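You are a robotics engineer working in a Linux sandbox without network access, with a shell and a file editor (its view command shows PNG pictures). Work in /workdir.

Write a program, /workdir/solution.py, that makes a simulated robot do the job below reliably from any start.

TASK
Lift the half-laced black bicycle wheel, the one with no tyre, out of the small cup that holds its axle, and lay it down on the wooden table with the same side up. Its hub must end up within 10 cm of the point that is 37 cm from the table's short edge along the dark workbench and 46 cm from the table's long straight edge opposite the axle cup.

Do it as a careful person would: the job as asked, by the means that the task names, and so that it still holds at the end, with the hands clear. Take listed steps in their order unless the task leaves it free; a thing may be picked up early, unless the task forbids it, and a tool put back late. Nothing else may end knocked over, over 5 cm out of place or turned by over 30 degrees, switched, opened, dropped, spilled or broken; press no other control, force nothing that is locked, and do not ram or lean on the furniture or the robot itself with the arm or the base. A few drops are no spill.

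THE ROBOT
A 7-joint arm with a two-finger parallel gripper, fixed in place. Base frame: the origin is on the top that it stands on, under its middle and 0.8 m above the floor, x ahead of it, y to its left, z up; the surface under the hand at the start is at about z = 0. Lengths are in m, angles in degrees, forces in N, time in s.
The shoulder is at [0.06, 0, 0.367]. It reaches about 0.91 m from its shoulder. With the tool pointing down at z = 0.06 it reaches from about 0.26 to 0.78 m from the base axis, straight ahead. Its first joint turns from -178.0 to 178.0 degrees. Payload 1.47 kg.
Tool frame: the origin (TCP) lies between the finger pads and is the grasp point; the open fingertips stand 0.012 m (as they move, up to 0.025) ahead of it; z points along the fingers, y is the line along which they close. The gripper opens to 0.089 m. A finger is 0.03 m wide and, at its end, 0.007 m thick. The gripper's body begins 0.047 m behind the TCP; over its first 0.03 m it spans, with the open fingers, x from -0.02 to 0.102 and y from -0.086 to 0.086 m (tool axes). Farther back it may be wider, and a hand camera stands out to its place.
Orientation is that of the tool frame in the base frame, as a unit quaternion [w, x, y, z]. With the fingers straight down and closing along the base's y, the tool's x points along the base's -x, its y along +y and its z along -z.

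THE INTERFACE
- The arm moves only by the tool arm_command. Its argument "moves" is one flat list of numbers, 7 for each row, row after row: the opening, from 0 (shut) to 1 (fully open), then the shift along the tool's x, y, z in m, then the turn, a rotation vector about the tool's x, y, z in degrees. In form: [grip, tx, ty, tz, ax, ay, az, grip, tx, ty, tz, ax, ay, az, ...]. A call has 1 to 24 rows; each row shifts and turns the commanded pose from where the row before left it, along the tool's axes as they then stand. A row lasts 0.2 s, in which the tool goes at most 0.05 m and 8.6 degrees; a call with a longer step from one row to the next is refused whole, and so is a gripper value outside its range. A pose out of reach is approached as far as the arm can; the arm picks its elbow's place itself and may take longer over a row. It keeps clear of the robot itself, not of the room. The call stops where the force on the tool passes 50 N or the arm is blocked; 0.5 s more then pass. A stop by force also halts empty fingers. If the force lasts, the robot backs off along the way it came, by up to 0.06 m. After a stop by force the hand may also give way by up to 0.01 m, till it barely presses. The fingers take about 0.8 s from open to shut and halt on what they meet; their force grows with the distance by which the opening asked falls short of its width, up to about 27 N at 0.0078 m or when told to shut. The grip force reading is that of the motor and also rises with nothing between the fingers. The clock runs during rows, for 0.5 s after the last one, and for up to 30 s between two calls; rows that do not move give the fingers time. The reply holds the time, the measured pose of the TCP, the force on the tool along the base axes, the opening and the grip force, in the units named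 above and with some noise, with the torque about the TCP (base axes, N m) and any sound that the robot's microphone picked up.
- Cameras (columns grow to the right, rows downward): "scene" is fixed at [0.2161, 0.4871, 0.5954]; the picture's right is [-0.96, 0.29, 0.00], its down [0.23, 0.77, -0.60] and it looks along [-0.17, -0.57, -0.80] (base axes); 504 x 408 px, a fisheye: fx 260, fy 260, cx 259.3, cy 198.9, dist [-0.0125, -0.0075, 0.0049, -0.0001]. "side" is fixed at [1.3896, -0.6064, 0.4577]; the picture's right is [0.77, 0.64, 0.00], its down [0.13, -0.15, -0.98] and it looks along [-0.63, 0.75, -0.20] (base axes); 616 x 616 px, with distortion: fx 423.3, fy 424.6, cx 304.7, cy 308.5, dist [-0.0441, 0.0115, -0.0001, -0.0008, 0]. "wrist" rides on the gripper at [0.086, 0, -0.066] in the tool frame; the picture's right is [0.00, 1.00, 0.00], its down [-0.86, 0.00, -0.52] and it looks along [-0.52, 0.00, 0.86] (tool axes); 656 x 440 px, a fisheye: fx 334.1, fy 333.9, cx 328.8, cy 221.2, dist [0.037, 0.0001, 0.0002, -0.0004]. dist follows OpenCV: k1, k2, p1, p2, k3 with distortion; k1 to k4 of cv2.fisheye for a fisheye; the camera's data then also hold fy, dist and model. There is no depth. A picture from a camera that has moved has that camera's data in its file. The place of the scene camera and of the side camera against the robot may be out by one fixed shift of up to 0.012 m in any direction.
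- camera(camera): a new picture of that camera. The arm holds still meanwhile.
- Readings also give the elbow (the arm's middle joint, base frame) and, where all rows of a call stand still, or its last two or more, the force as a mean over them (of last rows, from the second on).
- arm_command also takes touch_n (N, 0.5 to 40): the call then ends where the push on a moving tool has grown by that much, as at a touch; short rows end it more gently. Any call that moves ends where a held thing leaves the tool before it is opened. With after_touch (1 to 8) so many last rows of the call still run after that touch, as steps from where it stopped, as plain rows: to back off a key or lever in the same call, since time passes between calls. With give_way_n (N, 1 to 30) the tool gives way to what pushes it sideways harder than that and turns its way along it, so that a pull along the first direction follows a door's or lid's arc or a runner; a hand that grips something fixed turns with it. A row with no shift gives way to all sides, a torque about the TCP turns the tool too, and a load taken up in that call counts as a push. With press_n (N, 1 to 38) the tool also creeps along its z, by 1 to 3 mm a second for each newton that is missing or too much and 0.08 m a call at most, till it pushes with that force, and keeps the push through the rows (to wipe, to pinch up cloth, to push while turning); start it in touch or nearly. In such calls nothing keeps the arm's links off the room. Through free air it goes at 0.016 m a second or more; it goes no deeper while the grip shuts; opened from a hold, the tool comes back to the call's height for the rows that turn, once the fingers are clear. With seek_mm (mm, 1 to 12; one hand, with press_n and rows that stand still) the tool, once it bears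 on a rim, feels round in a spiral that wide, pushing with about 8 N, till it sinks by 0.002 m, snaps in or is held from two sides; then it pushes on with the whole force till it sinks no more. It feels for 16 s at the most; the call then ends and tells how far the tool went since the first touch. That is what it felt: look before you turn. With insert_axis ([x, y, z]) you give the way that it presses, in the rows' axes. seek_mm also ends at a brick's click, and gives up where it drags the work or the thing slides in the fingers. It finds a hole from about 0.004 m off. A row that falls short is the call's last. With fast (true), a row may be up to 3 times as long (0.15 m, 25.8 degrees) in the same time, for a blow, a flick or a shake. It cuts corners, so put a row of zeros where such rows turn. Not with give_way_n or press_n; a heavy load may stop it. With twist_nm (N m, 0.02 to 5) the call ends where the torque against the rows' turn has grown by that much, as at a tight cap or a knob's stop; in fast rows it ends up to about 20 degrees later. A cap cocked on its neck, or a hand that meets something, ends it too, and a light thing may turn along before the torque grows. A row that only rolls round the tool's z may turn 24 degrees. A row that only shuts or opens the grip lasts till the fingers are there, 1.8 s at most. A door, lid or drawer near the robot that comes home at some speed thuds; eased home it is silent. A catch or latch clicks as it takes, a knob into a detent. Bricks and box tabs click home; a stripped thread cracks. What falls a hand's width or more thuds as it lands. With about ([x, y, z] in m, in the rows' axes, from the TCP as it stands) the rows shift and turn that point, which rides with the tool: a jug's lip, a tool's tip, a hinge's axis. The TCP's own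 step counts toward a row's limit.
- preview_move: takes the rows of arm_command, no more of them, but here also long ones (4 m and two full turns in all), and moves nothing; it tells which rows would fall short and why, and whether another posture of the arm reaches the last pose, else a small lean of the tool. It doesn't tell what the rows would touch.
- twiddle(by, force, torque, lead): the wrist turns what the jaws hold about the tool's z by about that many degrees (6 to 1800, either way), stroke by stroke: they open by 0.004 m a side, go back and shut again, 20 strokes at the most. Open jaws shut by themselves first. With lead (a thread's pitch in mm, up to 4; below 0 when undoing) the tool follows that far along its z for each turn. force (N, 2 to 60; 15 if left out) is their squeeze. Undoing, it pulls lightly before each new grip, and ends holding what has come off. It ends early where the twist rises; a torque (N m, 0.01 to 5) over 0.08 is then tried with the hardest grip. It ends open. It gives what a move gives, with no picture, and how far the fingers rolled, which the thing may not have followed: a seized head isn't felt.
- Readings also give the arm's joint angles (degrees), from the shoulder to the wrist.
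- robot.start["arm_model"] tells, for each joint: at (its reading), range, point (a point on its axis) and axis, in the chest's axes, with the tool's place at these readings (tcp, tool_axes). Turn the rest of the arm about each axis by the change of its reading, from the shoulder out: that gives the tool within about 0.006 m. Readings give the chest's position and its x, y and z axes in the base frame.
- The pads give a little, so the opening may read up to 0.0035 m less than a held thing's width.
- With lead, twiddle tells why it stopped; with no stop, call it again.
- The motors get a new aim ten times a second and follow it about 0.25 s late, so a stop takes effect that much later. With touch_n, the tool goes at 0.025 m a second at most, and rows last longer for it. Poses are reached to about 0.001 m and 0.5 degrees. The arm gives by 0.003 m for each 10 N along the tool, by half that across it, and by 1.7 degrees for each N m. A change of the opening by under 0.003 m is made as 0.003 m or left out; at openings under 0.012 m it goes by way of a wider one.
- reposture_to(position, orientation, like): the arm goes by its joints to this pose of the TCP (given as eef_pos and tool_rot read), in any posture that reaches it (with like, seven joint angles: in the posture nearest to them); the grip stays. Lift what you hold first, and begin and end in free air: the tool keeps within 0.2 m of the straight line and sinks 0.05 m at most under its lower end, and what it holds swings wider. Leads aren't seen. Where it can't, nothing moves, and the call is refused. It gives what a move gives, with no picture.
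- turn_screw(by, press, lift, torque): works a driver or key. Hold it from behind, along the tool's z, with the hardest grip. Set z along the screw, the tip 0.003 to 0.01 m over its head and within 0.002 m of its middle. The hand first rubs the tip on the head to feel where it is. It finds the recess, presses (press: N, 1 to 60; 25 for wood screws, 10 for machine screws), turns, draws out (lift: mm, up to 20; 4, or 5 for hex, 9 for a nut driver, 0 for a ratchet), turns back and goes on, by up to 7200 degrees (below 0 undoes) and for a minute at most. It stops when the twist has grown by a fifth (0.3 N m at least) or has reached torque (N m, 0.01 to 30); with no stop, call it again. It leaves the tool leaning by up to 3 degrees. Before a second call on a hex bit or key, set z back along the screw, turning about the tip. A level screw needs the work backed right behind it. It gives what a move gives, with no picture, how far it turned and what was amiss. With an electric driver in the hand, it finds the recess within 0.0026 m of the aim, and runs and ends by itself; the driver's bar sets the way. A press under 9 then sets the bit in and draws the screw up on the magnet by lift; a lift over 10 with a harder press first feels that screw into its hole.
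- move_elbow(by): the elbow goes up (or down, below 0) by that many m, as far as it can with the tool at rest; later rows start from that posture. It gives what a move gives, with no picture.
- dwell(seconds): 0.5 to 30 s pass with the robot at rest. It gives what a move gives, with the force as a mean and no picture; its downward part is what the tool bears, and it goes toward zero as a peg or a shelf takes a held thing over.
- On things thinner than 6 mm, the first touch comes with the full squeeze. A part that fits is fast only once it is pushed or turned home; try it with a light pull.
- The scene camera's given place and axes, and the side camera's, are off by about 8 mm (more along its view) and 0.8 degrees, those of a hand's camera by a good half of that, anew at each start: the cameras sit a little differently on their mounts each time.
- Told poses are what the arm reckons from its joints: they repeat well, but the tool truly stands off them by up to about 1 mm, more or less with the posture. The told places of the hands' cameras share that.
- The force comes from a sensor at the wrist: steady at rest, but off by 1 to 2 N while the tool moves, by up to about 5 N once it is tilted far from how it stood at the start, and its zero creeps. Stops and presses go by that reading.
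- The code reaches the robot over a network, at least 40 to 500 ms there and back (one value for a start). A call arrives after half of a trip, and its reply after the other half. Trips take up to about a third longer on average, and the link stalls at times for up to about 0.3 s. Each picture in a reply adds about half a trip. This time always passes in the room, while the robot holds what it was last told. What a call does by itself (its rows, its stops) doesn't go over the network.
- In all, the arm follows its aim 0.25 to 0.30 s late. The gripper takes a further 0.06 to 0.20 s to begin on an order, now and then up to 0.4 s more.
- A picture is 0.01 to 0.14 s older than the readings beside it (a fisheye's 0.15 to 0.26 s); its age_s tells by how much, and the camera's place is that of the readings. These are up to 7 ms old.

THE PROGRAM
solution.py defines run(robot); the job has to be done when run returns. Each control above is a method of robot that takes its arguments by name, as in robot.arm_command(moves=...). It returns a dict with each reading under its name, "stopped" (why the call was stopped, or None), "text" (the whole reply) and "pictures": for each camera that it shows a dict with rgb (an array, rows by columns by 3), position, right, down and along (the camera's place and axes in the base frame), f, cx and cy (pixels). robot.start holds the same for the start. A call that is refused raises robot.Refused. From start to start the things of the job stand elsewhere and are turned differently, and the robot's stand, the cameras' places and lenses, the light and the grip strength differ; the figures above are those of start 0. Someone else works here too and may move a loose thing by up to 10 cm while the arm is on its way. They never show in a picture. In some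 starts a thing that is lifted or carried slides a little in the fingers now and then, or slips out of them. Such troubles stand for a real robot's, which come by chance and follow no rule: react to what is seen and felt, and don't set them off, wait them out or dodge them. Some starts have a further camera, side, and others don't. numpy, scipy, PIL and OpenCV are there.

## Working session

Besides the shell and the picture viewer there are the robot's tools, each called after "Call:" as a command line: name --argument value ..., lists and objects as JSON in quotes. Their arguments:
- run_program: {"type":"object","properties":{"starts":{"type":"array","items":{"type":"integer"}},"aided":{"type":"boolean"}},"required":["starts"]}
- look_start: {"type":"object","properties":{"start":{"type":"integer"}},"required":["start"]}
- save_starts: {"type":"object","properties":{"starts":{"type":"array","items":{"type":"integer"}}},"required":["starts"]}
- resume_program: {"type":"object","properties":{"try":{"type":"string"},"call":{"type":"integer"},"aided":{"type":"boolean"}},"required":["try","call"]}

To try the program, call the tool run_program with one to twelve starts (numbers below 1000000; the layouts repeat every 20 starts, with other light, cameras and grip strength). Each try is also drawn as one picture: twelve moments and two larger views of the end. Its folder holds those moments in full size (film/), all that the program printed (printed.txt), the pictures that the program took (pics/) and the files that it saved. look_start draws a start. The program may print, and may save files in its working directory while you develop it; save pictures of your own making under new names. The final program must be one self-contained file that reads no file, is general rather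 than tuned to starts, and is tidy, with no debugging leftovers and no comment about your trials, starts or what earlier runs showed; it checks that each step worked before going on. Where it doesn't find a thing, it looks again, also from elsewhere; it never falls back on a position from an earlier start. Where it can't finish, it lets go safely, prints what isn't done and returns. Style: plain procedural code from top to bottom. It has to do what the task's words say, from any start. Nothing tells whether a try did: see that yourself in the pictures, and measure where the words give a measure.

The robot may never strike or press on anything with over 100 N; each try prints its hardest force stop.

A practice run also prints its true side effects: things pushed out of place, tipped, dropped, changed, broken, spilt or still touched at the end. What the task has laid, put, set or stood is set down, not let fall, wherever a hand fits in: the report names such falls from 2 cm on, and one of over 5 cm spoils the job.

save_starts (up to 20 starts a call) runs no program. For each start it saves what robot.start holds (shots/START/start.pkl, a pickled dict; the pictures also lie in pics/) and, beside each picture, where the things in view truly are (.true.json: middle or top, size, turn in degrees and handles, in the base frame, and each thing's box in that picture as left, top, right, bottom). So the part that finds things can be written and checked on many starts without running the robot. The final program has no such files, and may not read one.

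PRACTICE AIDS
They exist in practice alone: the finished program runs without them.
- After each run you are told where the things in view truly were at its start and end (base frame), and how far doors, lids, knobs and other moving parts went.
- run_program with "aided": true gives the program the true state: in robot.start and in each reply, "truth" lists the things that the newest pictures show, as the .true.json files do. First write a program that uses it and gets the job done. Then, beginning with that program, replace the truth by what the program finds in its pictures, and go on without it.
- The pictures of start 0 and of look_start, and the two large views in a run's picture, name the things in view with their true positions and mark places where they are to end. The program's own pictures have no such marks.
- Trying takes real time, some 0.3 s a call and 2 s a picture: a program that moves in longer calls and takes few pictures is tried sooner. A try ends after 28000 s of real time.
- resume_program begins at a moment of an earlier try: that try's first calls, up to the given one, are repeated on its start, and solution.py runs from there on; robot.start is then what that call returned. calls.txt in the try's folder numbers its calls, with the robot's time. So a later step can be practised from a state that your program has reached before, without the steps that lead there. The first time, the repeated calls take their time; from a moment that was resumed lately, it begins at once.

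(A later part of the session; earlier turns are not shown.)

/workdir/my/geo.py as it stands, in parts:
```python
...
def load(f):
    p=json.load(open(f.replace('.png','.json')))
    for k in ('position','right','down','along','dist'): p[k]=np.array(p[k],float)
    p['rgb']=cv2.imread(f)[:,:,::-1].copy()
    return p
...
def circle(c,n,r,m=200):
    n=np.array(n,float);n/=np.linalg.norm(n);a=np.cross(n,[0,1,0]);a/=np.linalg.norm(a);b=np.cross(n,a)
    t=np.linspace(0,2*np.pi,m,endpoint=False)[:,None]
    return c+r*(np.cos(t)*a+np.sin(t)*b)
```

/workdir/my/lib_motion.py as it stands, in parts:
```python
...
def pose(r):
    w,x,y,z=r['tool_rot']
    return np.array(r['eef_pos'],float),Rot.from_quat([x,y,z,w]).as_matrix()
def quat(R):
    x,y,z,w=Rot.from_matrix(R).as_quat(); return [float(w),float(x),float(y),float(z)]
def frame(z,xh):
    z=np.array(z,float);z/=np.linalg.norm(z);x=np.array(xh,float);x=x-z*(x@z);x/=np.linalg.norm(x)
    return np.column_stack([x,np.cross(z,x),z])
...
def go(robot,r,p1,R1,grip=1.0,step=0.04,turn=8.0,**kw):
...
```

View /workdir/my/a.png

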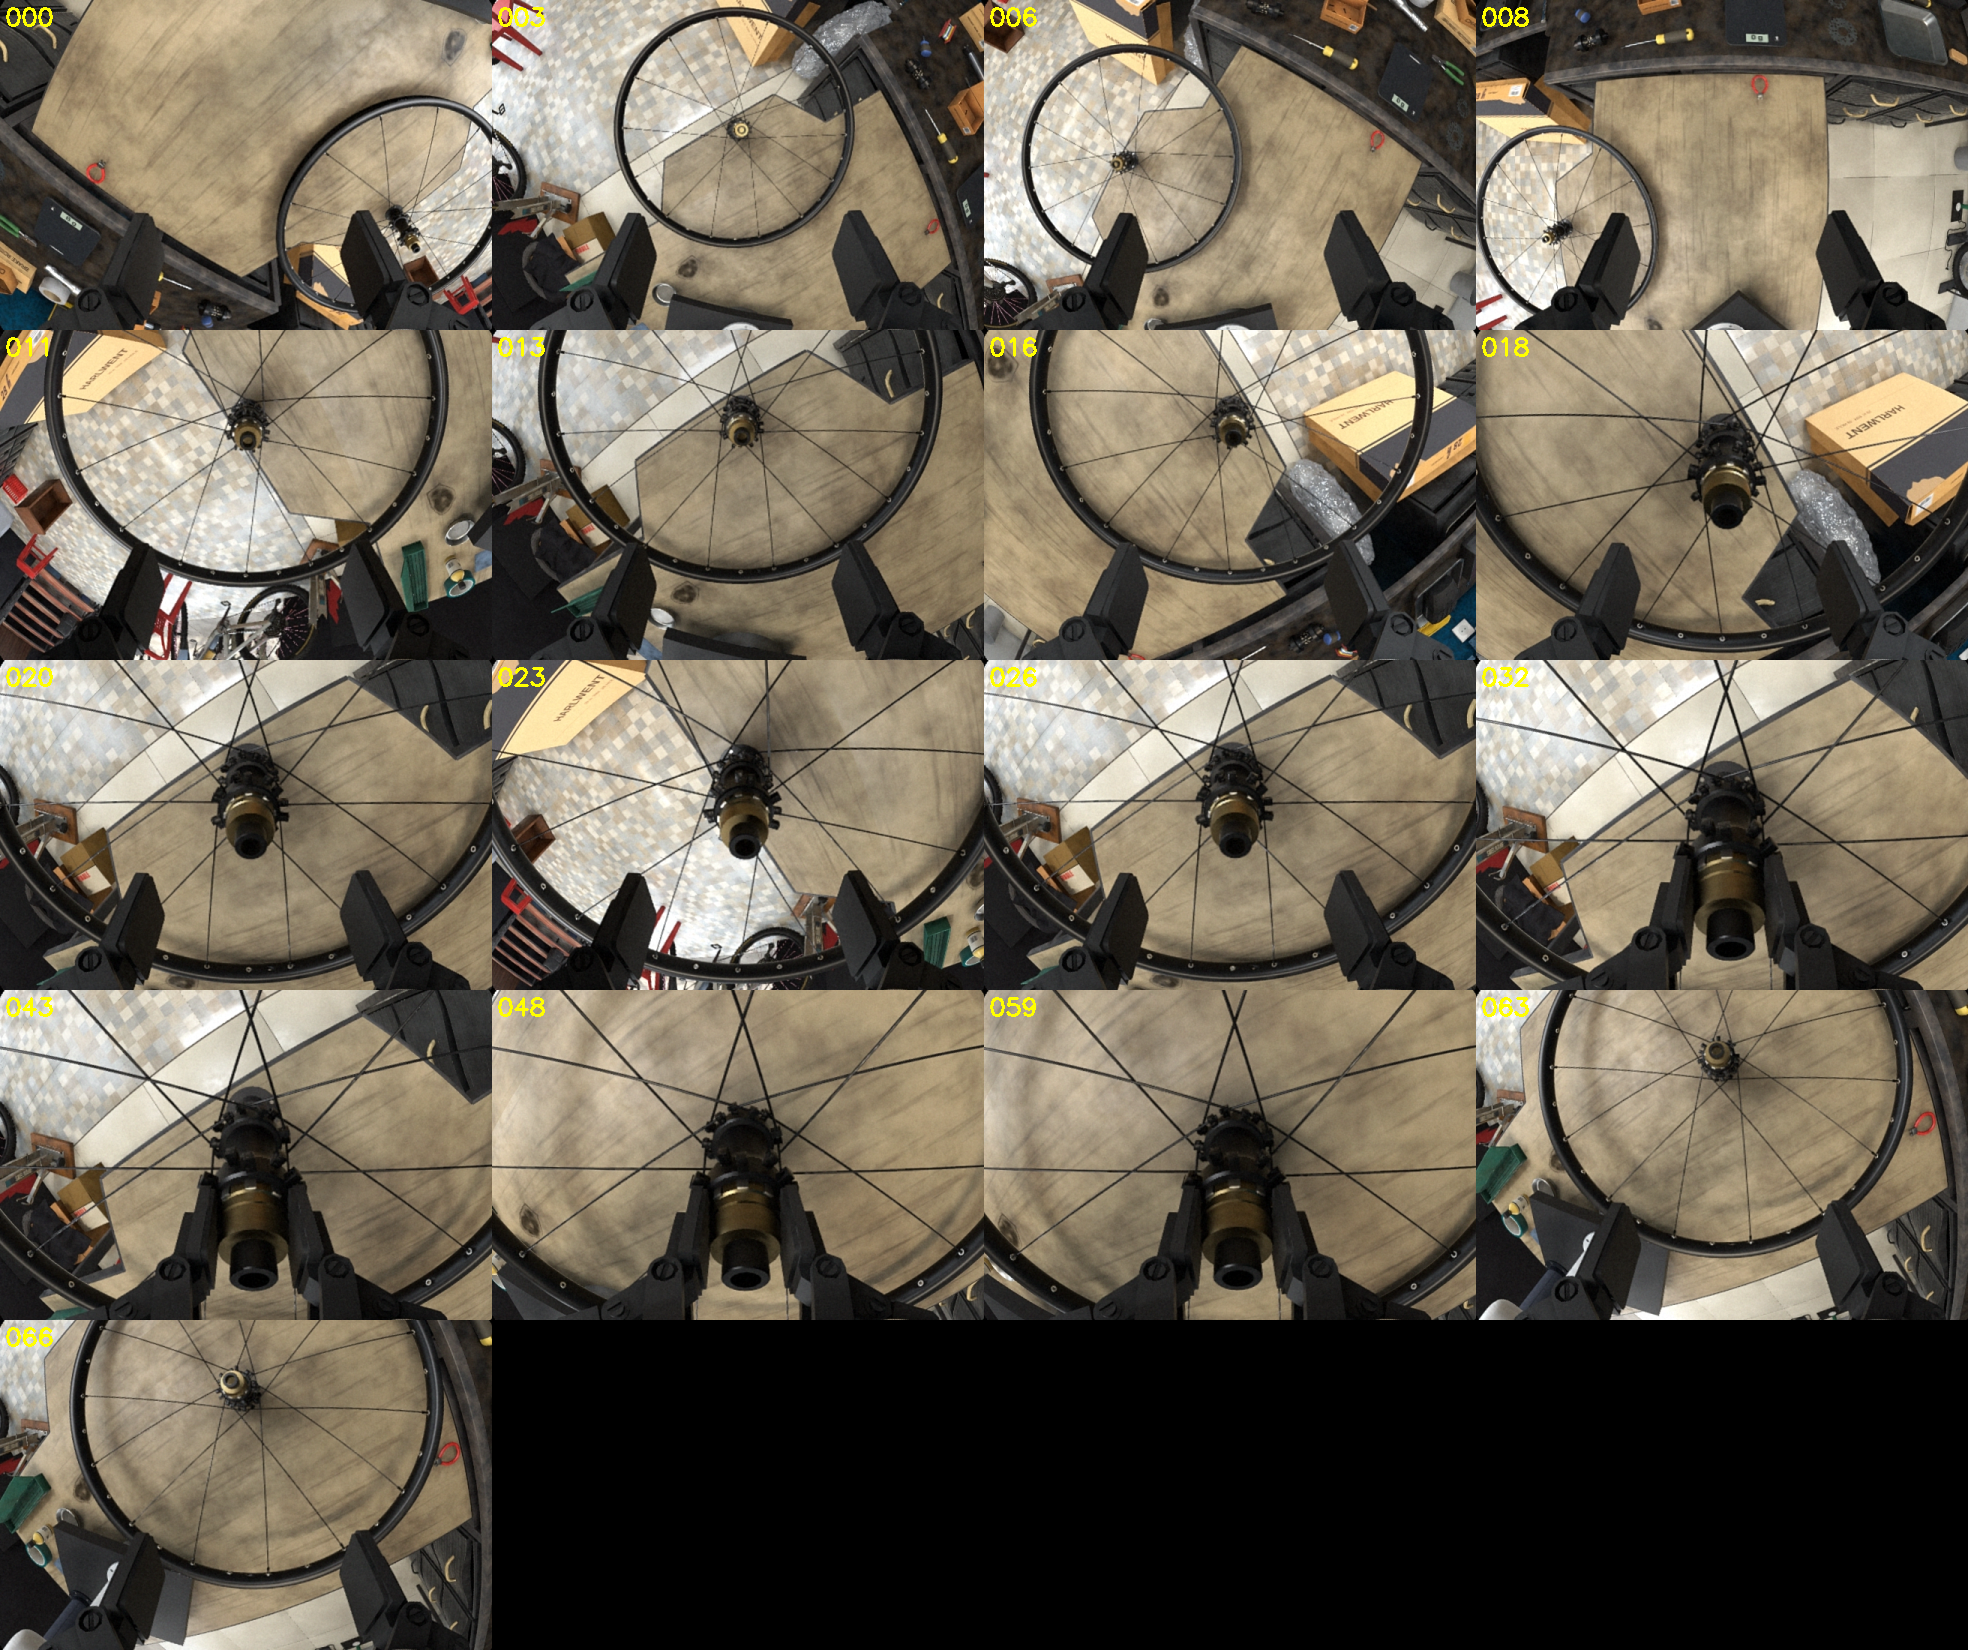

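View /workdir/runs/004_start7/film.png

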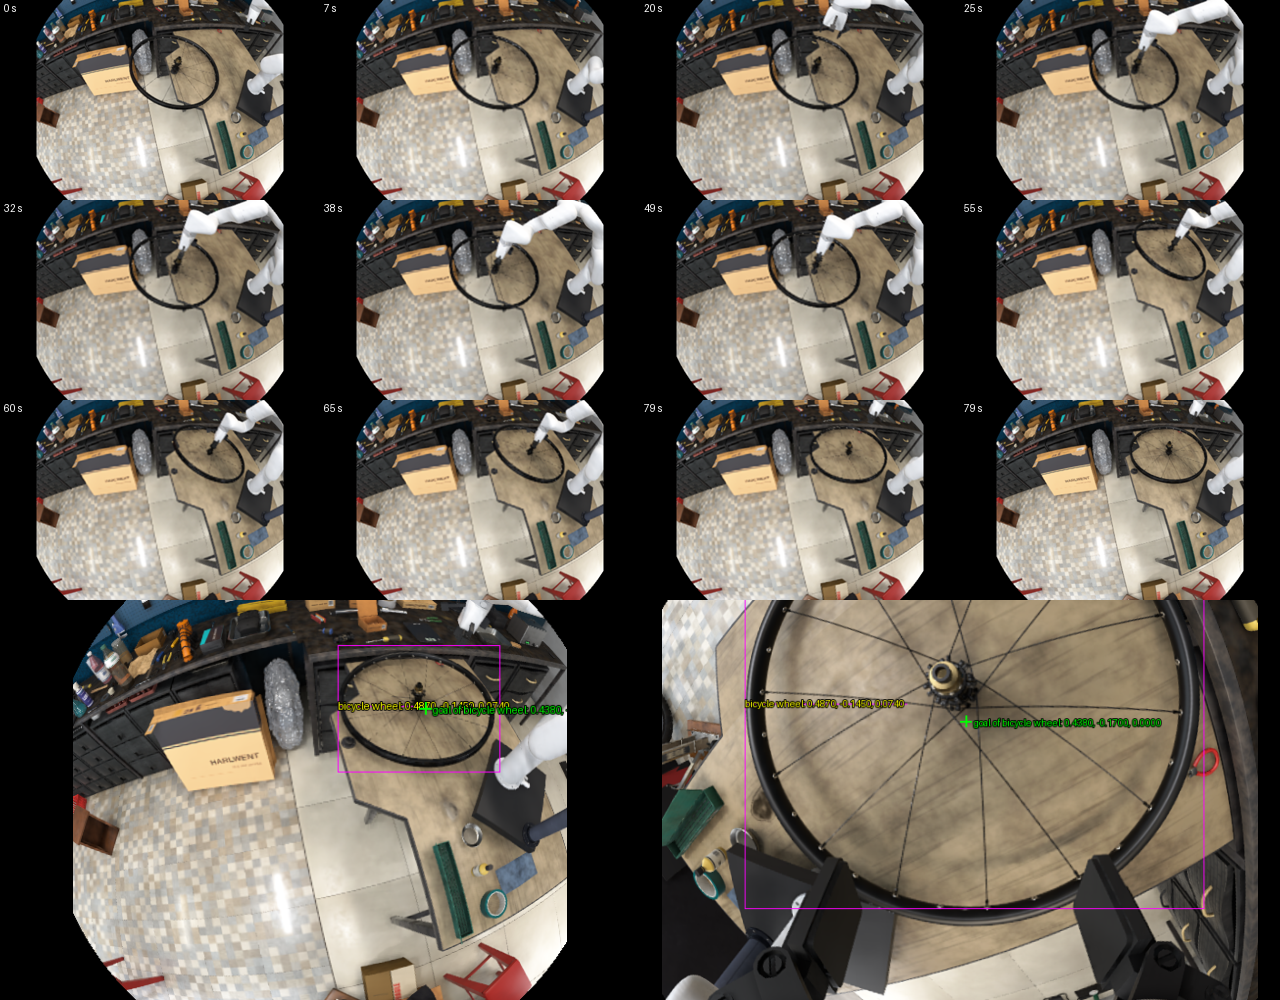

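```bash
cd /workdir; tail -12 runs/004_start7/calls.txt; cp solution.py my/aided1.py; cat my/lib_motion.py > solution.py; cat >> solution.py <<'E'
def run(robot):
    r=robot.start
    r=robot.dwell(seconds=.5)
    p,R=pose(r)
    r=robot.arm_command(moves=[1,0,0,0,0,0,0]); print(r['time_s'])
    for i in range(30):
        q=robot.camera(camera='wrist'); t=q['truth'][0]
        r=robot.dwell(seconds=.5 if i<14 else 2)
        print(r['time_s'],t['centre'],t['yaw'],t['tilt'],t['foot_top_z'],r['force'])
        if i==3: r=go(robot,r,p-.2*R[:,2],R)
E
```

```text
42 62.2 s arm_command
43 63.3 s dwell
44 64.2 s arm_command
45 65.3 s dwell
46 66.2 s arm_command
47 67.3 s dwell
48 67.5 s camera
49 69.8 s arm_command
50 73.1 s arm_command
51 73.2 s camera
52 79.0 s dwell
53 79.1 s camera
```

Call:
resume_program --try "004_start7" --call 47 --aided true

```text
start 7: the program ran to its end; ended at 138 s after 63 calls; force stops 0; side effects: none; picture: runs/005_start7/film.png
truly, at the start (base frame, m): bicycle wheel middle [0.619, 0.15, 0.077], turned -64.0 degrees; lacing table top [0.191, -0.064, 0.0], turned -45.0 degrees
truly, at the end (base frame, m): bicycle wheel middle [0.466, -0.159, 0.074], turned -63.0 degrees; lacing table top [0.191, -0.064, 0.0], turned -45.0 degrees
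70.7
72.1 [0.466, -0.159, 0.074] -63.0 10 [-0.065, 0.214] [0.2, 0.0, -0.2]
73.5 [0.466, -0.159, 0.074] -63.0 10 [-0.065, 0.214] [0.3, 0.0, -0.1]
74.9 [0.466, -0.159, 0.074] -63.0 10 [-0.065, 0.214] [0.3, 0.0, -0.2]
76.2 [0.466, -0.159, 0.074] -63.0 10 [-0.065, 0.214] [0.3, 0.0, -0.2]
go [ 0.433 -0.196  0.328] err [-0.0002  0.0005 -0.0042] 0.5 [-22.8, -10.9, -9.2, 130.2, 10.2, 58.4, -50.3] [0.2, -0.3, -0.5] None
79.4 [0.466, -0.159, 0.074] -63.0 10 [-0.065, 0.214] [0.2, 0.1, -0.2]
80.8 [0.466, -0.159, 0.074] -63.0 10 [-0.065, 0.214] [0.2, 0.1, -0.2]
82.4 [0.466, -0.159, 0.074] -63.0 10 [-0.065, 0.214] [0.2, 0.1, -0.2]
83.8 [0.466, -0.159, 0.074] -63.0 10 [-0.065, 0.214] [0.1, 0.2, -0.3]
85.1 [0.466, -0.159, 0.074] -63.0 10 [-0.065, 0.214] [0.2, 0.1, -0.2]
86.5 [0.466, -0.159, 0.074] -63.0 10 [-0.065, 0.214] [0.2, 0.2, -0.3]
87.8 [0.466, -0.159, 0.074] -63.0 10 [-0.065, 0.214] [0.3, 0.2, -0.3]
89.1 [0.466, -0.159, 0.074] -63.0 10 [-0.065, 0.214] [0.3, 0.1, -0.3]
90.5 [0.466, -0.159, 0.074] -63.0 10 [-0.065, 0.214] [0.3, 0.1, -0.3]
91.8 [0.466, -0.159, 0.074] -63.0 10 [-0.065, 0.214] [0.2, 0.1, -0.2]
94.7 [0.466, -0.159, 0.074] -63.0 10 [-0.065, 0.214] [0.3, 0.2, -0.4]
97.7 [0.466, -0.159, 0.074] -63.0 10 [-0.065, 0.214] [0.4, 0.1, -0.3]
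100.5 [0.466, -0.159, 0.074] -63.0 10 [-0.065, 0.214] [0.4, 0.2, -0.4]
103.3 [0.466, -0.159, 0.074] -63.0 10 [-0.065, 0.214] [0.3, 0.1, -0.3]
106.2 [0.466, -0.159, 0.074] -63.0 10 [-0.065, 0.214] [0.3, 0.1, -0.3]
109.0 [0.466, -0.159, 0.074] -63.0 10 [-0.065, 0.214] [0.3, 0.2, -0.3]
111.9 [0.466, -0.159, 0.074] -63.0 10 [-0.065, 0.214] [0.3, 0.2, -0.3]
114.8 [0.466, -0.159, 0.074] -63.0 10 [-0.065, 0.214] [0.3, 0.3, -0.3]
117.7 [0.466, -0.159, 0.074] -63.0 10 [-0.065, 0.214] [0.4, 0.2, -0.3]
120.5 [0.466, -0.159, 0.074] -63.0 10 [-0.065, 0.214] [0.3, 0.3, -0.4]
123.3 [0.466, -0.159, 0.074] -63.0 10 [-0.065, 0.214] [0.3, 0.2, -0.4]
126.2 [0.466, -0.159, 0.074] -63.0 10 [-0.065, 0.214] [0.4, 0.2, -0.3]
129.1 [0.466, -0.159, 0.074] -63.0 10 [-0.065, 0.214] [0.4, 0.2, -0.4]
132.0 [0.466, -0.159, 0.074] -63.0 10 [-0.065, 0.214] [0.3, 0.2, -0.4]
134.8 [0.466, -0.159, 0.074] -63.0 10 [-0.065, 0.214] [0.3, 0.3, -0.4]
137.7 [0.466, -0.159, 0.074] -63.0 10 [-0.065, 0.214] [0.4, 0.3, -0.3]
```

```bash
cd /workdir; cat my/lib_motion.py | sed 's/^    print(.go.*$//' > solution.py; cat >> solution.py <<'E'
def az(a): return np.array([np.cos(np.radians(a)),np.sin(np.radians(a)),0])
def run(robot):
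    r=robot.start
    c=np.array([t for t in r['truth'] if t['name']=='bicycle wheel'][0]['centre'])
    tb=np.array([t for t in r['truth'] if t['name']=='lacing table'][0]['top'])
    n=np.array([-.135,-.135,.9816]); up=np.array([0,0,1.])
    out=[]
    def shot():
        r=robot.arm_command(moves=[1,0,0,0,0,0,0]*2)
        out.append((r,robot.camera(camera='wrist')['pictures']['wrist'])); return r
    p,R=pose(r)
    r=go(robot,r,[p[0],p[1],0.42],R)
    for i,a in enumerate((-50,-15,20)):
        R=frame(-.856*up+.517*az(a),az(a)); p=.06*az(0)+.48*az(a)+.62*up
        if i==0:
            r=robot.reposture_to(position=list(p),orientation=quat(R),like=[a,0,0,90,0,60,0])
        else: r=go(robot,r,p,R)
        r=shot()
    top=c+.074*n+np.random.default_rng(int(r['time_s']*10)).normal(0,.004,3)
    a0=np.degrees(np.arctan2(c[1],c[0]))
    for a in (0,90,0,-90):
        r=go(robot,r,top+.18*n,frame(-n,az(a0+a)))
        if a: r=shot()
    r=go(robot,r,top+.04*n,frame(-n,az(-45))); r=shot()
    print(r['joint angles'])
    pickle.dump((c,tb,out),open('views.pkl','wb'))
E
```

```text
(no output)
```

Call:
run_program --starts '[0,2,4,6,7,8,9,14,16,18,35,59]' --aided true

```text
start 0: the program ran to its end; ended at 35 s after 21 calls; force stops 0; side effects: none; picture: runs/006_start0/film.png
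truly, at the start (base frame, m): bicycle wheel middle [0.69, 0.15, 0.077], turned -64.0 degrees; lacing table top [0.262, -0.064, 0.0], turned -45.0 degrees
truly, at the end (base frame, m): bicycle wheel middle [0.69, 0.15, 0.077], turned -64.0 degrees; lacing table top [0.262, -0.064, 0.0], turned -45.0 degrees
[-6.0, 34.4, 20.5, 98.0, -7.9, 40.8, 60.9]

start 2: the program ran to its end; ended at 32 s after 21 calls; force stops 0; side effects: none; picture: runs/006_start2/film.png
truly, at the start (base frame, m): bicycle wheel middle [0.655, 0.185, 0.077], turned -64.0 degrees; lacing table top [0.226, -0.028, 0.0], turned -45.0 degrees; bottle cap middle [0.056, 0.382, 0.089], turned -45.0 degrees; nipple dish middle [0.127, 0.283, 0.011], turned -45.0 degrees; oil bottle middle [0.056, 0.382, 0.047], turned -45.0 degrees; spoke box lid middle [0.135, 0.503, 0.058], turned to 115.0 degrees (shut 0.0, open 150.0); spoke box middle [0.109, 0.477, 0.015], turned -45.0 degrees; spare spoke middle [0.099, 0.467, 0.005], turned -139.0 degrees; spare spoke middle [0.106, 0.474, 0.005], turned -139.0 degrees; spare spoke middle [0.113, 0.481, 0.005], turned -139.0 degrees; spare spoke middle [0.12, 0.488, 0.005], turned -139.0 degrees; rim tape middle [-0.057, 0.453, 0.016], turned -45.0 degrees
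truly, at the end (base frame, m): bicycle wheel middle [0.655, 0.185, 0.077], turned -64.0 degrees; lacing table top [0.226, -0.028, 0.0], turned -45.0 degrees
truly, parts that move: spoke box lid turns from 0 (shut) to 150 (open) degrees: 115 at the start, 115 to 115 on the way, 115 at the end
[-4.8, 30.8, 22.7, 105.5, -9.0, 36.5, 65.9]

start 4: the program ran to its end; ended at 32 s after 21 calls; force stops 0; side effects: none; picture: runs/006_start4/film.png
truly, at the start (base frame, m): bicycle wheel middle [0.655, 0.115, 0.077], turned -64.0 degrees; lacing table top [0.226, -0.099, 0.0], turned -45.0 degrees
truly, at the end (base frame, m): bicycle wheel middle [0.655, 0.115, 0.077], turned -64.0 degrees; lacing table top [0.226, -0.099, 0.0], turned -45.0 degrees
[-11.1, 27.1, 20.6, 107.8, -4.4, 38.2, 55.2]

start 6: the program ran to its end; ended at 29 s after 21 calls; force stops 0; side effects: none; picture: runs/006_start6/film.png
truly, at the start (base frame, m): bicycle wheel middle [0.725, 0.114, 0.077], turned -64.0 degrees; lacing table top [0.297, -0.099, 0.0], turned -45.0 degrees; nipple dish middle [0.198, 0.212, 0.011], turned -45.0 degrees; bottle cap middle [0.127, 0.311, 0.089], turned -45.0 degrees
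truly, at the end (base frame, m): bicycle wheel middle [0.725, 0.114, 0.077], turned -64.0 degrees; lacing table top [0.297, -0.099, 0.0], turned -45.0 degrees
[-6.8, 40.1, 17.0, 88.7, -5.5, 43.8, 54.2]

start 7: the program ran to its end; ended at 30 s after 21 calls; force stops 0; side effects: none; picture: runs/006_start7/film.png
truly, at the start (base frame, m): bicycle wheel middle [0.619, 0.15, 0.077], turned -64.0 degrees; lacing table top [0.191, -0.064, 0.0], turned -45.0 degrees
truly, at the end (base frame, m): bicycle wheel middle [0.619, 0.15, 0.077], turned -64.0 degrees; lacing table top [0.191, -0.064, 0.0], turned -45.0 degrees
[-7.8, 21.3, 20.4, 118.0, -2.0, 32.5, 57.2]

start 8: the program ran to its end; ended at 30 s after 21 calls; force stops 0; side effects: none; picture: runs/006_start8/film.png
truly, at the start (base frame, m): bicycle wheel middle [0.655, 0.185, 0.077], turned -64.0 degrees; lacing table top [0.226, -0.028, 0.0], turned -45.0 degrees; spoke box lid middle [0.135, 0.503, 0.058], turned to 115.0 degrees (shut 0.0, open 150.0); bottle cap middle [0.056, 0.382, 0.089], turned -45.0 degrees; nipple dish middle [0.127, 0.283, 0.011], turned -45.0 degrees; oil bottle middle [0.056, 0.382, 0.047], turned -45.0 degrees; spoke box middle [0.109, 0.477, 0.015], turned -45.0 degrees; spare spoke middle [0.12, 0.488, 0.005], turned -139.0 degrees; spare spoke middle [0.113, 0.481, 0.005], turned -139.0 degrees; spare spoke middle [0.106, 0.474, 0.005], turned -139.0 degrees; spare spoke middle [0.099, 0.467, 0.005], turned -139.0 degrees
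truly, at the end (base frame, m): bicycle wheel middle [0.655, 0.185, 0.077], turned -64.0 degrees; lacing table top [0.226, -0.028, 0.0], turned -45.0 degrees
truly, parts that move: spoke box lid turns from 0 (shut) to 150 (open) degrees: 115 at the start, 115 to 115 on the way, 115 at the end
[-5.9, 30.8, 22.4, 105.1, -8.8, 36.8, 64.2]

start 9: the program ran to its end; ended at 29 s after 21 calls; force stops 0; side effects: none; picture: runs/006_start9/film.png
truly, at the start (base frame, m): bicycle wheel middle [0.619, 0.15, 0.077], turned -64.0 degrees; lacing table top [0.191, -0.064, 0.0], turned -45.0 degrees
truly, at the end (base frame, m): bicycle wheel middle [0.619, 0.15, 0.077], turned -64.0 degrees; lacing table top [0.191, -0.064, 0.0], turned -45.0 degrees
[-14.7, 22.2, 27.0, 118.7, -6.7, 32.4, 60.5]

start 14: the program ran to its end; ended at 29 s after 21 calls; force stops 0; side effects: none; picture: runs/006_start14/film.png
truly, at the start (base frame, m): bicycle wheel middle [0.69, 0.079, 0.077], turned -64.0 degrees; lacing table top [0.262, -0.134, 0.0], turned -45.0 degrees
truly, at the end (base frame, m): bicycle wheel middle [0.69, 0.079, 0.077], turned -64.0 degrees; lacing table top [0.262, -0.134, 0.0], turned -45.0 degrees
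[-13.0, 31.2, 18.1, 102.8, -2.5, 39.1, 48.6]

start 16: the program ran to its end; ended at 35 s after 21 calls; force stops 0; side effects: none; picture: runs/006_start16/film.png
truly, at the start (base frame, m): bicycle wheel middle [0.69, 0.221, 0.077], turned -64.0 degrees; lacing table top [0.262, 0.007, 0.0], turned -45.0 degrees; spoke key middle [0.342, -0.455, 0.004], turned -45.0 degrees
truly, at the end (base frame, m): bicycle wheel middle [0.69, 0.221, 0.077], turned -64.0 degrees; lacing table top [0.262, 0.007, 0.0], turned -45.0 degrees
[1.7, 37.7, 19.9, 92.7, -10.3, 42.3, 69.0]

start 18: the program ran to its end; ended at 37 s after 21 calls; force stops 0; side effects: none; picture: runs/006_start18/film.png
truly, at the start (base frame, m): bicycle wheel middle [0.761, 0.15, 0.077], turned -64.0 degrees; lacing table top [0.332, -0.064, 0.0], turned -45.0 degrees
truly, at the end (base frame, m): bicycle wheel middle [0.761, 0.15, 0.077], turned -64.0 degrees; lacing table top [0.332, -0.064, 0.0], turned -45.0 degrees
[-1.4, 47.8, 15.9, 74.5, -6.6, 49.8, 57.5]

start 35: the program ran to its end; ended at 30 s after 21 calls; force stops 0; side effects: none; picture: runs/006_start35/film.png
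truly, at the start (base frame, m): bicycle wheel middle [0.619, 0.15, 0.077], turned -64.0 degrees; lacing table top [0.191, -0.064, 0.0], turned -45.0 degrees
truly, at the end (base frame, m): bicycle wheel middle [0.619, 0.15, 0.077], turned -64.0 degrees; lacing table top [0.191, -0.064, 0.0], turned -45.0 degrees
[-11.7, 24.0, 26.0, 116.9, -8.2, 32.2, 63.0]

start 59: the program ran to its end; ended at 39 s after 21 calls; force stops 0; side effects: none; picture: runs/006_start59/film.png
truly, at the start (base frame, m): bicycle wheel middle [0.725, 0.115, 0.077], turned -64.0 degrees; lacing table top [0.297, -0.099, 0.0], turned -45.0 degrees
truly, at the end (base frame, m): bicycle wheel middle [0.725, 0.115, 0.077], turned -64.0 degrees; lacing table top [0.297, -0.099, 0.0], turned -45.0 degrees
[-5.8, 40.4, 16.2, 86.4, -5.3, 45.9, 54.7]
```

```bash
cd /workdir; find runs/006_start0 -name "*.pkl"; cat > my/t3.py <<'E'
import pickle,glob,cv2,numpy as np
fs=sorted(glob.glob('runs/006_*/**/views.pkl',recursive=True))
ims=[]
for f in fs:
    c,tb,out=pickle.load(open(f,'rb'))
    im=out[1][1]['rgb'][:,:,::-1].copy(); im=cv2.resize(im,None,fx=.75,fy=.75,interpolation=cv2.INTER_AREA); cv2.putText(im,f.split('/')[1][9:],(5,25),0,0.8,(0,255,255),2); ims.append(im)
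cv2.imwrite('my/a.png',np.vstack([np.hstack(ims[i:i+4]) for i in range(0,12,4)]))
E
python3 my/t3.py
```

```text
runs/006_start0/views.pkl
```

View /workdir/my/a.png

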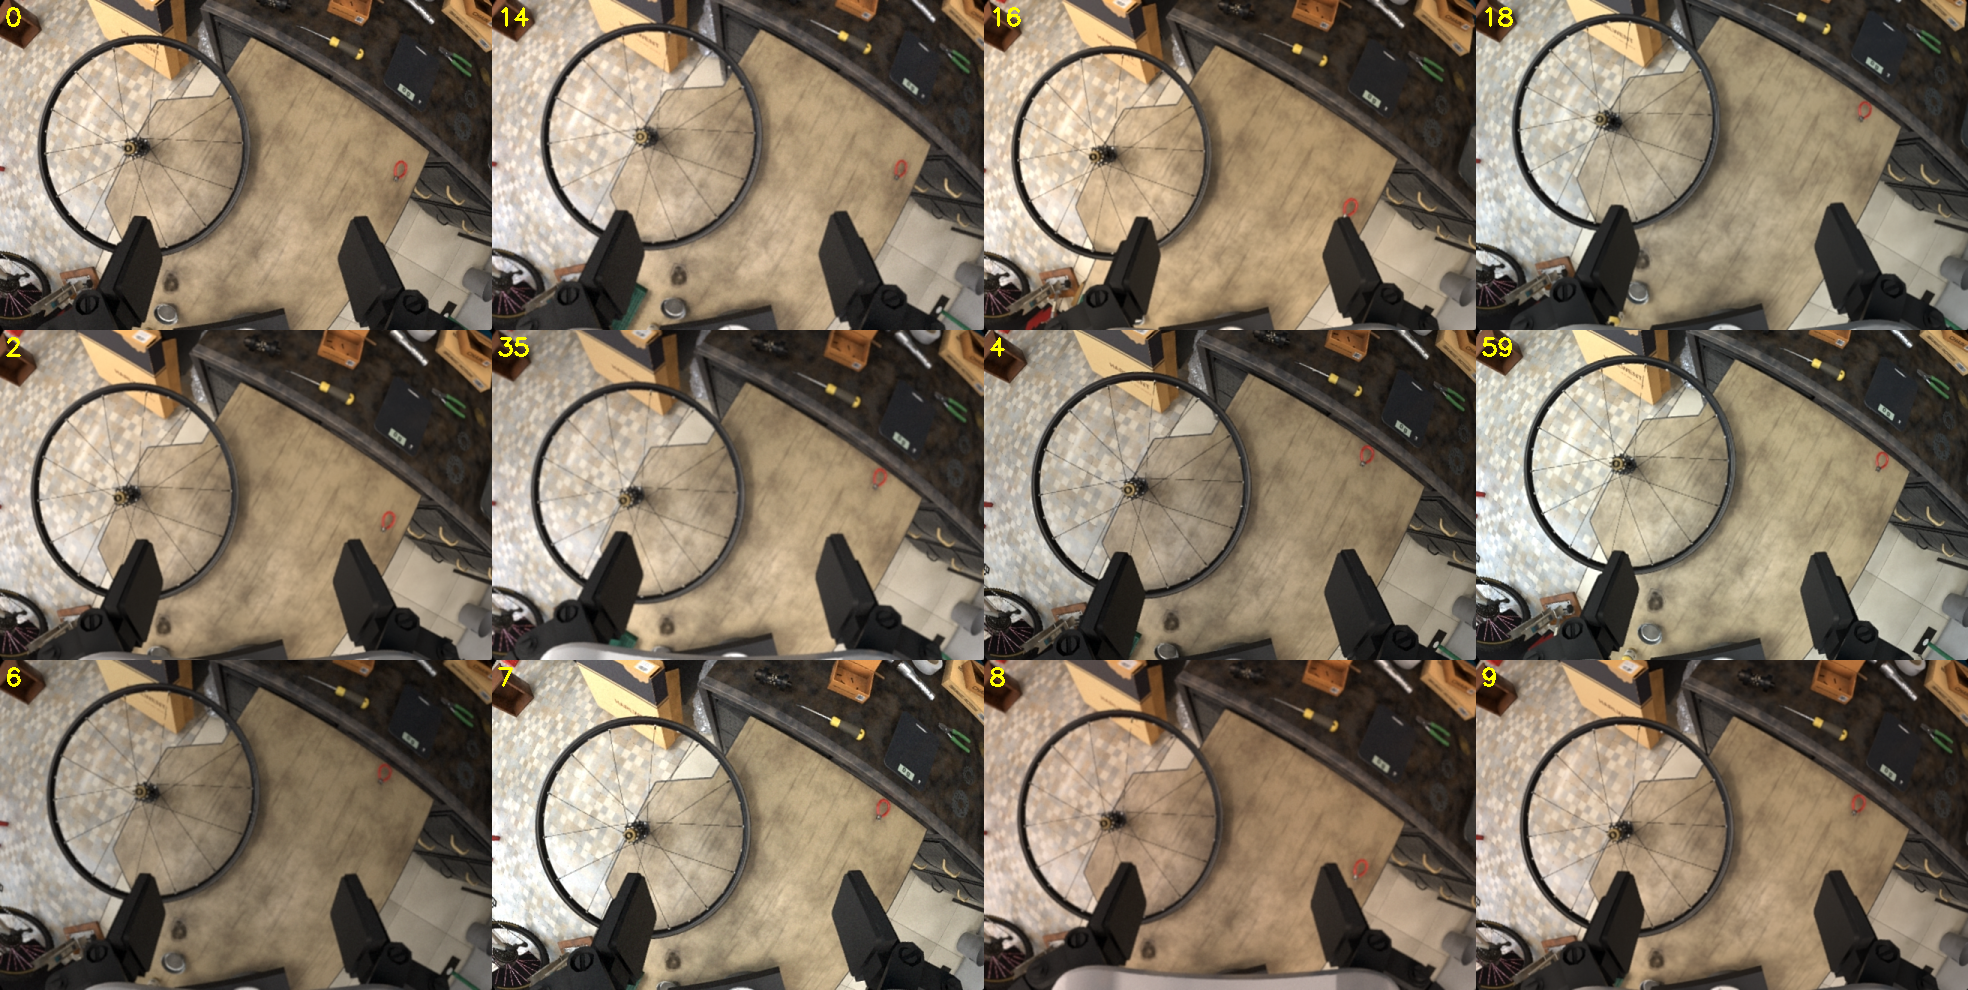

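```bash
cd /workdir; cat > my/vis.py <<'E'
import cv2
import numpy as np
from scipy.ndimage import map_coordinates
from scipy.optimize import least_squares
from scipy.spatial.transform import Rotation

UP = np.array([0.0, 0.0, 1.0])
RIM_MID = 0.307
RIM_SECTION = np.array([[0.3175, 0.015], [0.3175, -0.015], [0.305, -0.015], [0.297, -0.005], [0.297, 0.005], [0.305, 0.015]])
REST_HEIGHT = 0.0755
REST_TILT = np.radians(10.8)


def heading(angle):
    return np.stack([np.cos(angle), np.sin(angle), np.zeros_like(angle)], -1)


def unit(v):
    return v / np.linalg.norm(v, axis=-1, keepdims=True)


def turn(rotation_vector):
    return Rotation.from_rotvec(rotation_vector).as_matrix()


def tool_pose(reading):
    w, x, y, z = reading["tool_rot"]
    return np.array(reading["eef_pos"], float), Rotation.from_quat([x, y, z, w]).as_matrix()


def project(view, points, mount):
    """Pixels of base-frame points; mount is the camera's shift and turn off its nominal seat."""
    axes = np.column_stack([view["right"], view["down"], view["along"]])
    local = ((points - view["position"]) @ axes - mount[:3]) @ turn(mount[3:])
    off_axis = np.hypot(local[..., 0], local[..., 1]) + 1e-9
    angle = np.arctan2(off_axis, local[..., 2])
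    bent = angle * np.polyval([*view["dist"][::-1], 1.0], np.minimum(angle, 1.5) ** 2)
    return local[..., :2] * (bent / off_axis)[..., None] * [view["f"], view["fy"]] + [view["cx"], view["cy"]]


def make_view(reading, picture):
    view = dict(picture)
    position, axes = tool_pose(reading)
    view["grey"] = cv2.GaussianBlur(view["rgb"].astype(np.float32).mean(2), (0, 0), 0.8)
    clear = np.zeros(view["grey"].shape, np.uint8)
    clear[3:int(0.88 * len(clear)), 3:-3] = 1
    for side in (-1, 1):
        finger = np.array([[x, side * y, z] for x in (-0.02, 0.02) for y, z in
                           ((0.038, 0.016), (0.058, 0.016), (0.038, -0.05), (0.085, -0.04))])
        outline = project(view, position + finger @ axes.T, np.zeros(6))
        cv2.fillConvexPoly(clear, cv2.convexHull(outline.astype(np.int32)), 0)
    view["clear"] = clear
    return view


def sample(image, pixels, order=1):
    return map_coordinates(image, [pixels[..., 1], pixels[..., 0]], order=order, prefilter=False)


def rim_directions(axis, count):
    first = unit(np.cross([0.0, 1.0, 0.0], axis))
    angles = np.linspace(0, 2 * np.pi, count, endpoint=False)[:, None]
    return np.cos(angles) * first + np.sin(angles) * np.cross(axis, first)


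def search_rim(views, mount):
    """Rough centre and axis of the resting wheel: the best place for a thin dark ring."""
    bands = []
    for view in views:
        grey = cv2.medianBlur(view["grey"], 5)
        around = cv2.morphologyEx(grey, cv2.MORPH_CLOSE, np.ones((25, 25), np.uint8))
        bands.append(np.clip((around - grey) / (around + 20) / 0.5, 0, 1) * view["clear"])
    centres = np.array([[x, y, REST_HEIGHT] for x in np.arange(0.25, 0.95, 0.012)
                        for y in np.arange(-0.6, 0.6, 0.012)])
    best = (-1.0, None, None)
    for lean in np.radians(np.arange(0, 360, 30)):
        axis = np.cos(REST_TILT) * UP + np.sin(REST_TILT) * heading(lean)
        rings = centres[:, None] + RIM_MID * rim_directions(axis, 32)
        score = sum(sample(band, project(view, rings, mount), 0).mean(1) for view, band in zip(views, bands))
        if score.max() > best[0]:
            best = (score.max(), centres[score.argmax()], axis)
    return best[1], best[2], best[0]/len(views)


def rim_outline(view, centre, axis, mount, section=None):
    """The rim's two outlines in a picture, and the outward normal at each of their points."""
    section = RIM_SECTION if section is None else section
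    spokes = rim_directions(axis, 120)
    middle = project(view, centre + RIM_MID * spokes, mount)
    tangent = unit(np.roll(middle, 1, 0) - np.roll(middle, -1, 0))
    normal = tangent[:, ::-1] * [1, -1]
    corners = project(view, centre + section[:, :1, None] * spokes + section[:, 1:, None] * axis, mount)
    reach = ((corners - middle) * normal).sum(-1)
    points = [middle + normal * extreme[:, None] for extreme in (reach.max(0), reach.min(0))]
    return np.vstack(points), np.vstack([normal, -normal])


def rim_edges(view, centre, axis, mount, window):
    """The dark-to-light steps near the expected outlines: pixels, normals and which ones were found."""
    points, normals = rim_outline(view, centre, axis, mount)
    offsets = np.arange(-window - 1, window + 1.1, 0.5)
    pixels = points[:, None] + offsets[:, None] * normals[:, None]
    profile = sample(view["grey"], pixels)
    step = profile[:, 4:] - profile[:, :-4]
    peak = step.argmax(1)
    rows = np.arange(len(peak))
    visible = sample(view["clear"], pixels, 0).all(1)
    found = visible & (step[rows, peak] > 8 + 0.1 * profile[rows, peak]) & (peak > 0) & (peak < step.shape[1] - 1)
    return pixels[rows, peak + 2], normals, found, visible


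def fit_rim(views, centre, axis, mount, calibrate=False, windows=(12, 8, 5, 3)):
    """Centre, axis and camera mount that fit the rim's outlines, and the share of them that agrees."""
    def unpack(x):
        return x[:3], unit(np.array([x[3], x[4], 1.0])), x[5:] if calibrate else mount

    def misfit(x, edges):
        return np.concatenate([((rim_outline(view, *unpack(x))[0] - pixels) * normals).sum(1)[found]
                               for view, (pixels, normals, found, _) in zip(views, edges)])

    def cost(x, edges, scale):
        error = misfit(x, edges)
        robust = np.sign(error) * np.sqrt(np.log1p((error / scale) ** 2))
        return np.concatenate([robust, x[5:] / np.array([0.002] * 3 + [0.004] * 3)[:len(x) - 5]])

    x = np.concatenate([centre, axis[:2] / axis[2], mount if calibrate else []])
    for window in windows:
        edges = [rim_edges(view, *unpack(x), window) for view in views]
        if sum(found.sum() for _, _, found, _ in edges) < 30:
            return centre, axis, mount, 0.0
        x = least_squares(cost, x, args=(edges, window / 3), x_scale=0.01, max_nfev=20).x
    agreeing = (np.abs(misfit(x, edges)) < 1.5).sum()
    return *unpack(x), agreeing / sum(visible.sum() for *_, visible in edges)
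E
cat > my/t4.py <<'E'
import sys,pickle,glob,time; sys.path.insert(0,'my')
from vis import *
np.set_printoptions(precision=1,suppress=True,linewidth=200)
fs=sorted(glob.glob('runs/006_*/views.pkl'))
res=[]
for f in fs:
    c,tb,out=pickle.load(open(f,'rb')); V=[make_view(*o) for o in out]
    t=time.time(); m=np.zeros(6)
    c0,a0,s=search_rim(V[:3],m); t1=time.time()-t
    c1,a1,m1,q1=fit_rim(V[:3],c0,a0,m)
    c2,a2,m2,q2=fit_rim(V[:5],c1,a1,m,True)
    c3,a3,_,q3=fit_rim(V[5:],c2,a2,m2,windows=(5,3))
    print(f[9:17],(c0-c)*1e3,round(s,2),'|',(c1-c)*1e3,round(q1,2),'|',(c2-c)*1e3,np.degrees(a2[:2]),round(q2,2),m2[:3]*1e3,np.degrees(m2[3:]),'|',(c3-c)*1e3,round(q3,2),round(t1,1),round(time.time()-t,1))
    res.append((f,c,c2,a2,m2))
pickle.dump(res,open('my/fits.pkl','wb'))
ims=[]
for v in V:
    im=v['rgb'][:,:,::-1].copy(); im[v['clear']==0]//=2; im[v['clear']==0]+=np.uint8([60,0,0])
    px,_,fo,_=rim_edges(v,c2,a2,m2,3)
    for p in rim_outline(v,c2,a2,m2)[0]: cv2.circle(im,tuple(int(round(t)) for t in p),1,(0,0,255),-1)
    for p in px[fo]: cv2.circle(im,tuple(int(round(t)) for t in p),1,(0,255,0),-1)
    ims.append(im)
cv2.imwrite('my/a.png',np.vstack([np.hstack(ims[:3]),np.hstack(ims[3:])]))
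E
python3 my/t4.py
```

```text
start0/v [ 4.   6.  -1.5] 0.68 | [-0.9 -3.3  0.2] 0.82 | [-2.9  1.5  6.1] [-8.4 -7.6] 0.89 [-0.8  3.  -4.4] [ 0.1 -0.3 -0.2] | [-2.9  1.5  6.1] 0.0 0.8 1.5
start14/ [16.   5.  -1.5] 0.68 | [ 1.   8.2 -0.6] 0.59 | [-2.  -0.2  4.3] [-8.1 -7.6] 0.87 [ 2.9  3.8 -4. ] [-0.2  0.5 -0.2] | [-2.  -0.2  4.3] 0.0 0.8 1.5
start16/ [ 16.  -17.   -1.5] 0.61 | [ -2.6 -10.4 -13.4] 0.81 | [-0.2 -1.3  0.2] [-7.7 -7.6] 0.87 [ -3.3   0.3 -11.3] [ 0.1 -0.5 -0.6] | [-0.2 -1.3  0.2] 0.0 0.7 1.4
start18/ [17.  -6.  -1.5] 0.6 | [11.   9.6 -1.6] 0.67 | [-2.6 -0.4  2.5] [-8.  -7.7] 0.88 [-0.2  5.5 -2.9] [-0.5 -0.2  0.4] | [-2.6 -0.4  2.5] 0.0 0.7 1.5
start2/v [15.  -5.  -1.5] 0.68 | [-2.6  2.2 -2.2] 0.8 | [-1.3  0.4  1.5] [-7.9 -7.7] 0.87 [-0.3  3.9 -6.3] [ 0.6  0.2 -0.1] | [-1.3  0.4  1.5] 0.0 0.7 1.3
start35/ [27.   6.  -1.5] 0.63 | [22.4 -0.9 -2.2] 0.57 | [-0.1  0.7  4.1] [-8.  -7.8] 0.85 [ 4.3  7.  -5.8] [-0.4  0.3 -0.4] | [-0.1  0.7  4.1] 0.0 0.7 1.5
start4/v [-9.   5.  -1.5] 0.73 | [-7.8  1.2  2.8] 0.63 | [-1.1 -0.1  5.4] [-8.  -7.6] 0.9 [-0.1 -0.   0.5] [ 0.  -0.2  0.8] | [-1.1 -0.1  5.4] 0.0 0.7 1.4
start59/ [17.  -7.  -1.5] 0.66 | [ -3.1  -1.7 -11.1] 0.9 | [-0.9 -0.7  2.5] [-8.1 -7.6] 0.89 [  3.3  -1.8 -13.6] [ 0.1 -0.4 -0.2] | [-0.9 -0.7  2.5] 0.0 0.7 1.4
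start6/v [ 5.  -6.  -1.5] 0.66 | [-4.7 -2.3 -9.8] 0.66 | [-1.3  1.5  2.9] [-7.9 -7.7] 0.84 [  0.9   0.4 -10. ] [ 0.1 -0.6 -0. ] | [-1.3  1.5  2.9] 0.0 0.7 1.4
start7/v [ 3.   6.  -1.5] 0.69 | [-1.1 -0.9 -0.2] 0.75 | [-1.   0.1  5.3] [-8.1 -7.5] 0.9 [-1.7  5.3 -4. ] [ 0.2 -0.1  0.5] | [-1.   0.1  5.3] 0.0 0.7 1.4
start8/v [27.  -5.  -1.5] 0.66 | [ 8.4 -2.9 -7.4] 0.68 | [-1.7  1.9  0.1] [-7.6 -7.8] 0.86 [ 1.2  4.  -9.6] [-0.3 -0.1 -0.3] | [-1.7  1.9  0.1] 0.0 0.7 1.5
start9/v [ 3.  -6.  -1.5] 0.69 | [12.7  1.6 -6. ] 0.62 | [-0.5 -0.   3.2] [-7.9 -7.7] 0.88 [-1.4  3.5 -6.8] [-0.1 -0.5  0. ] | [-0.5 -0.   3.2] 0.0 0.6 1.3
```

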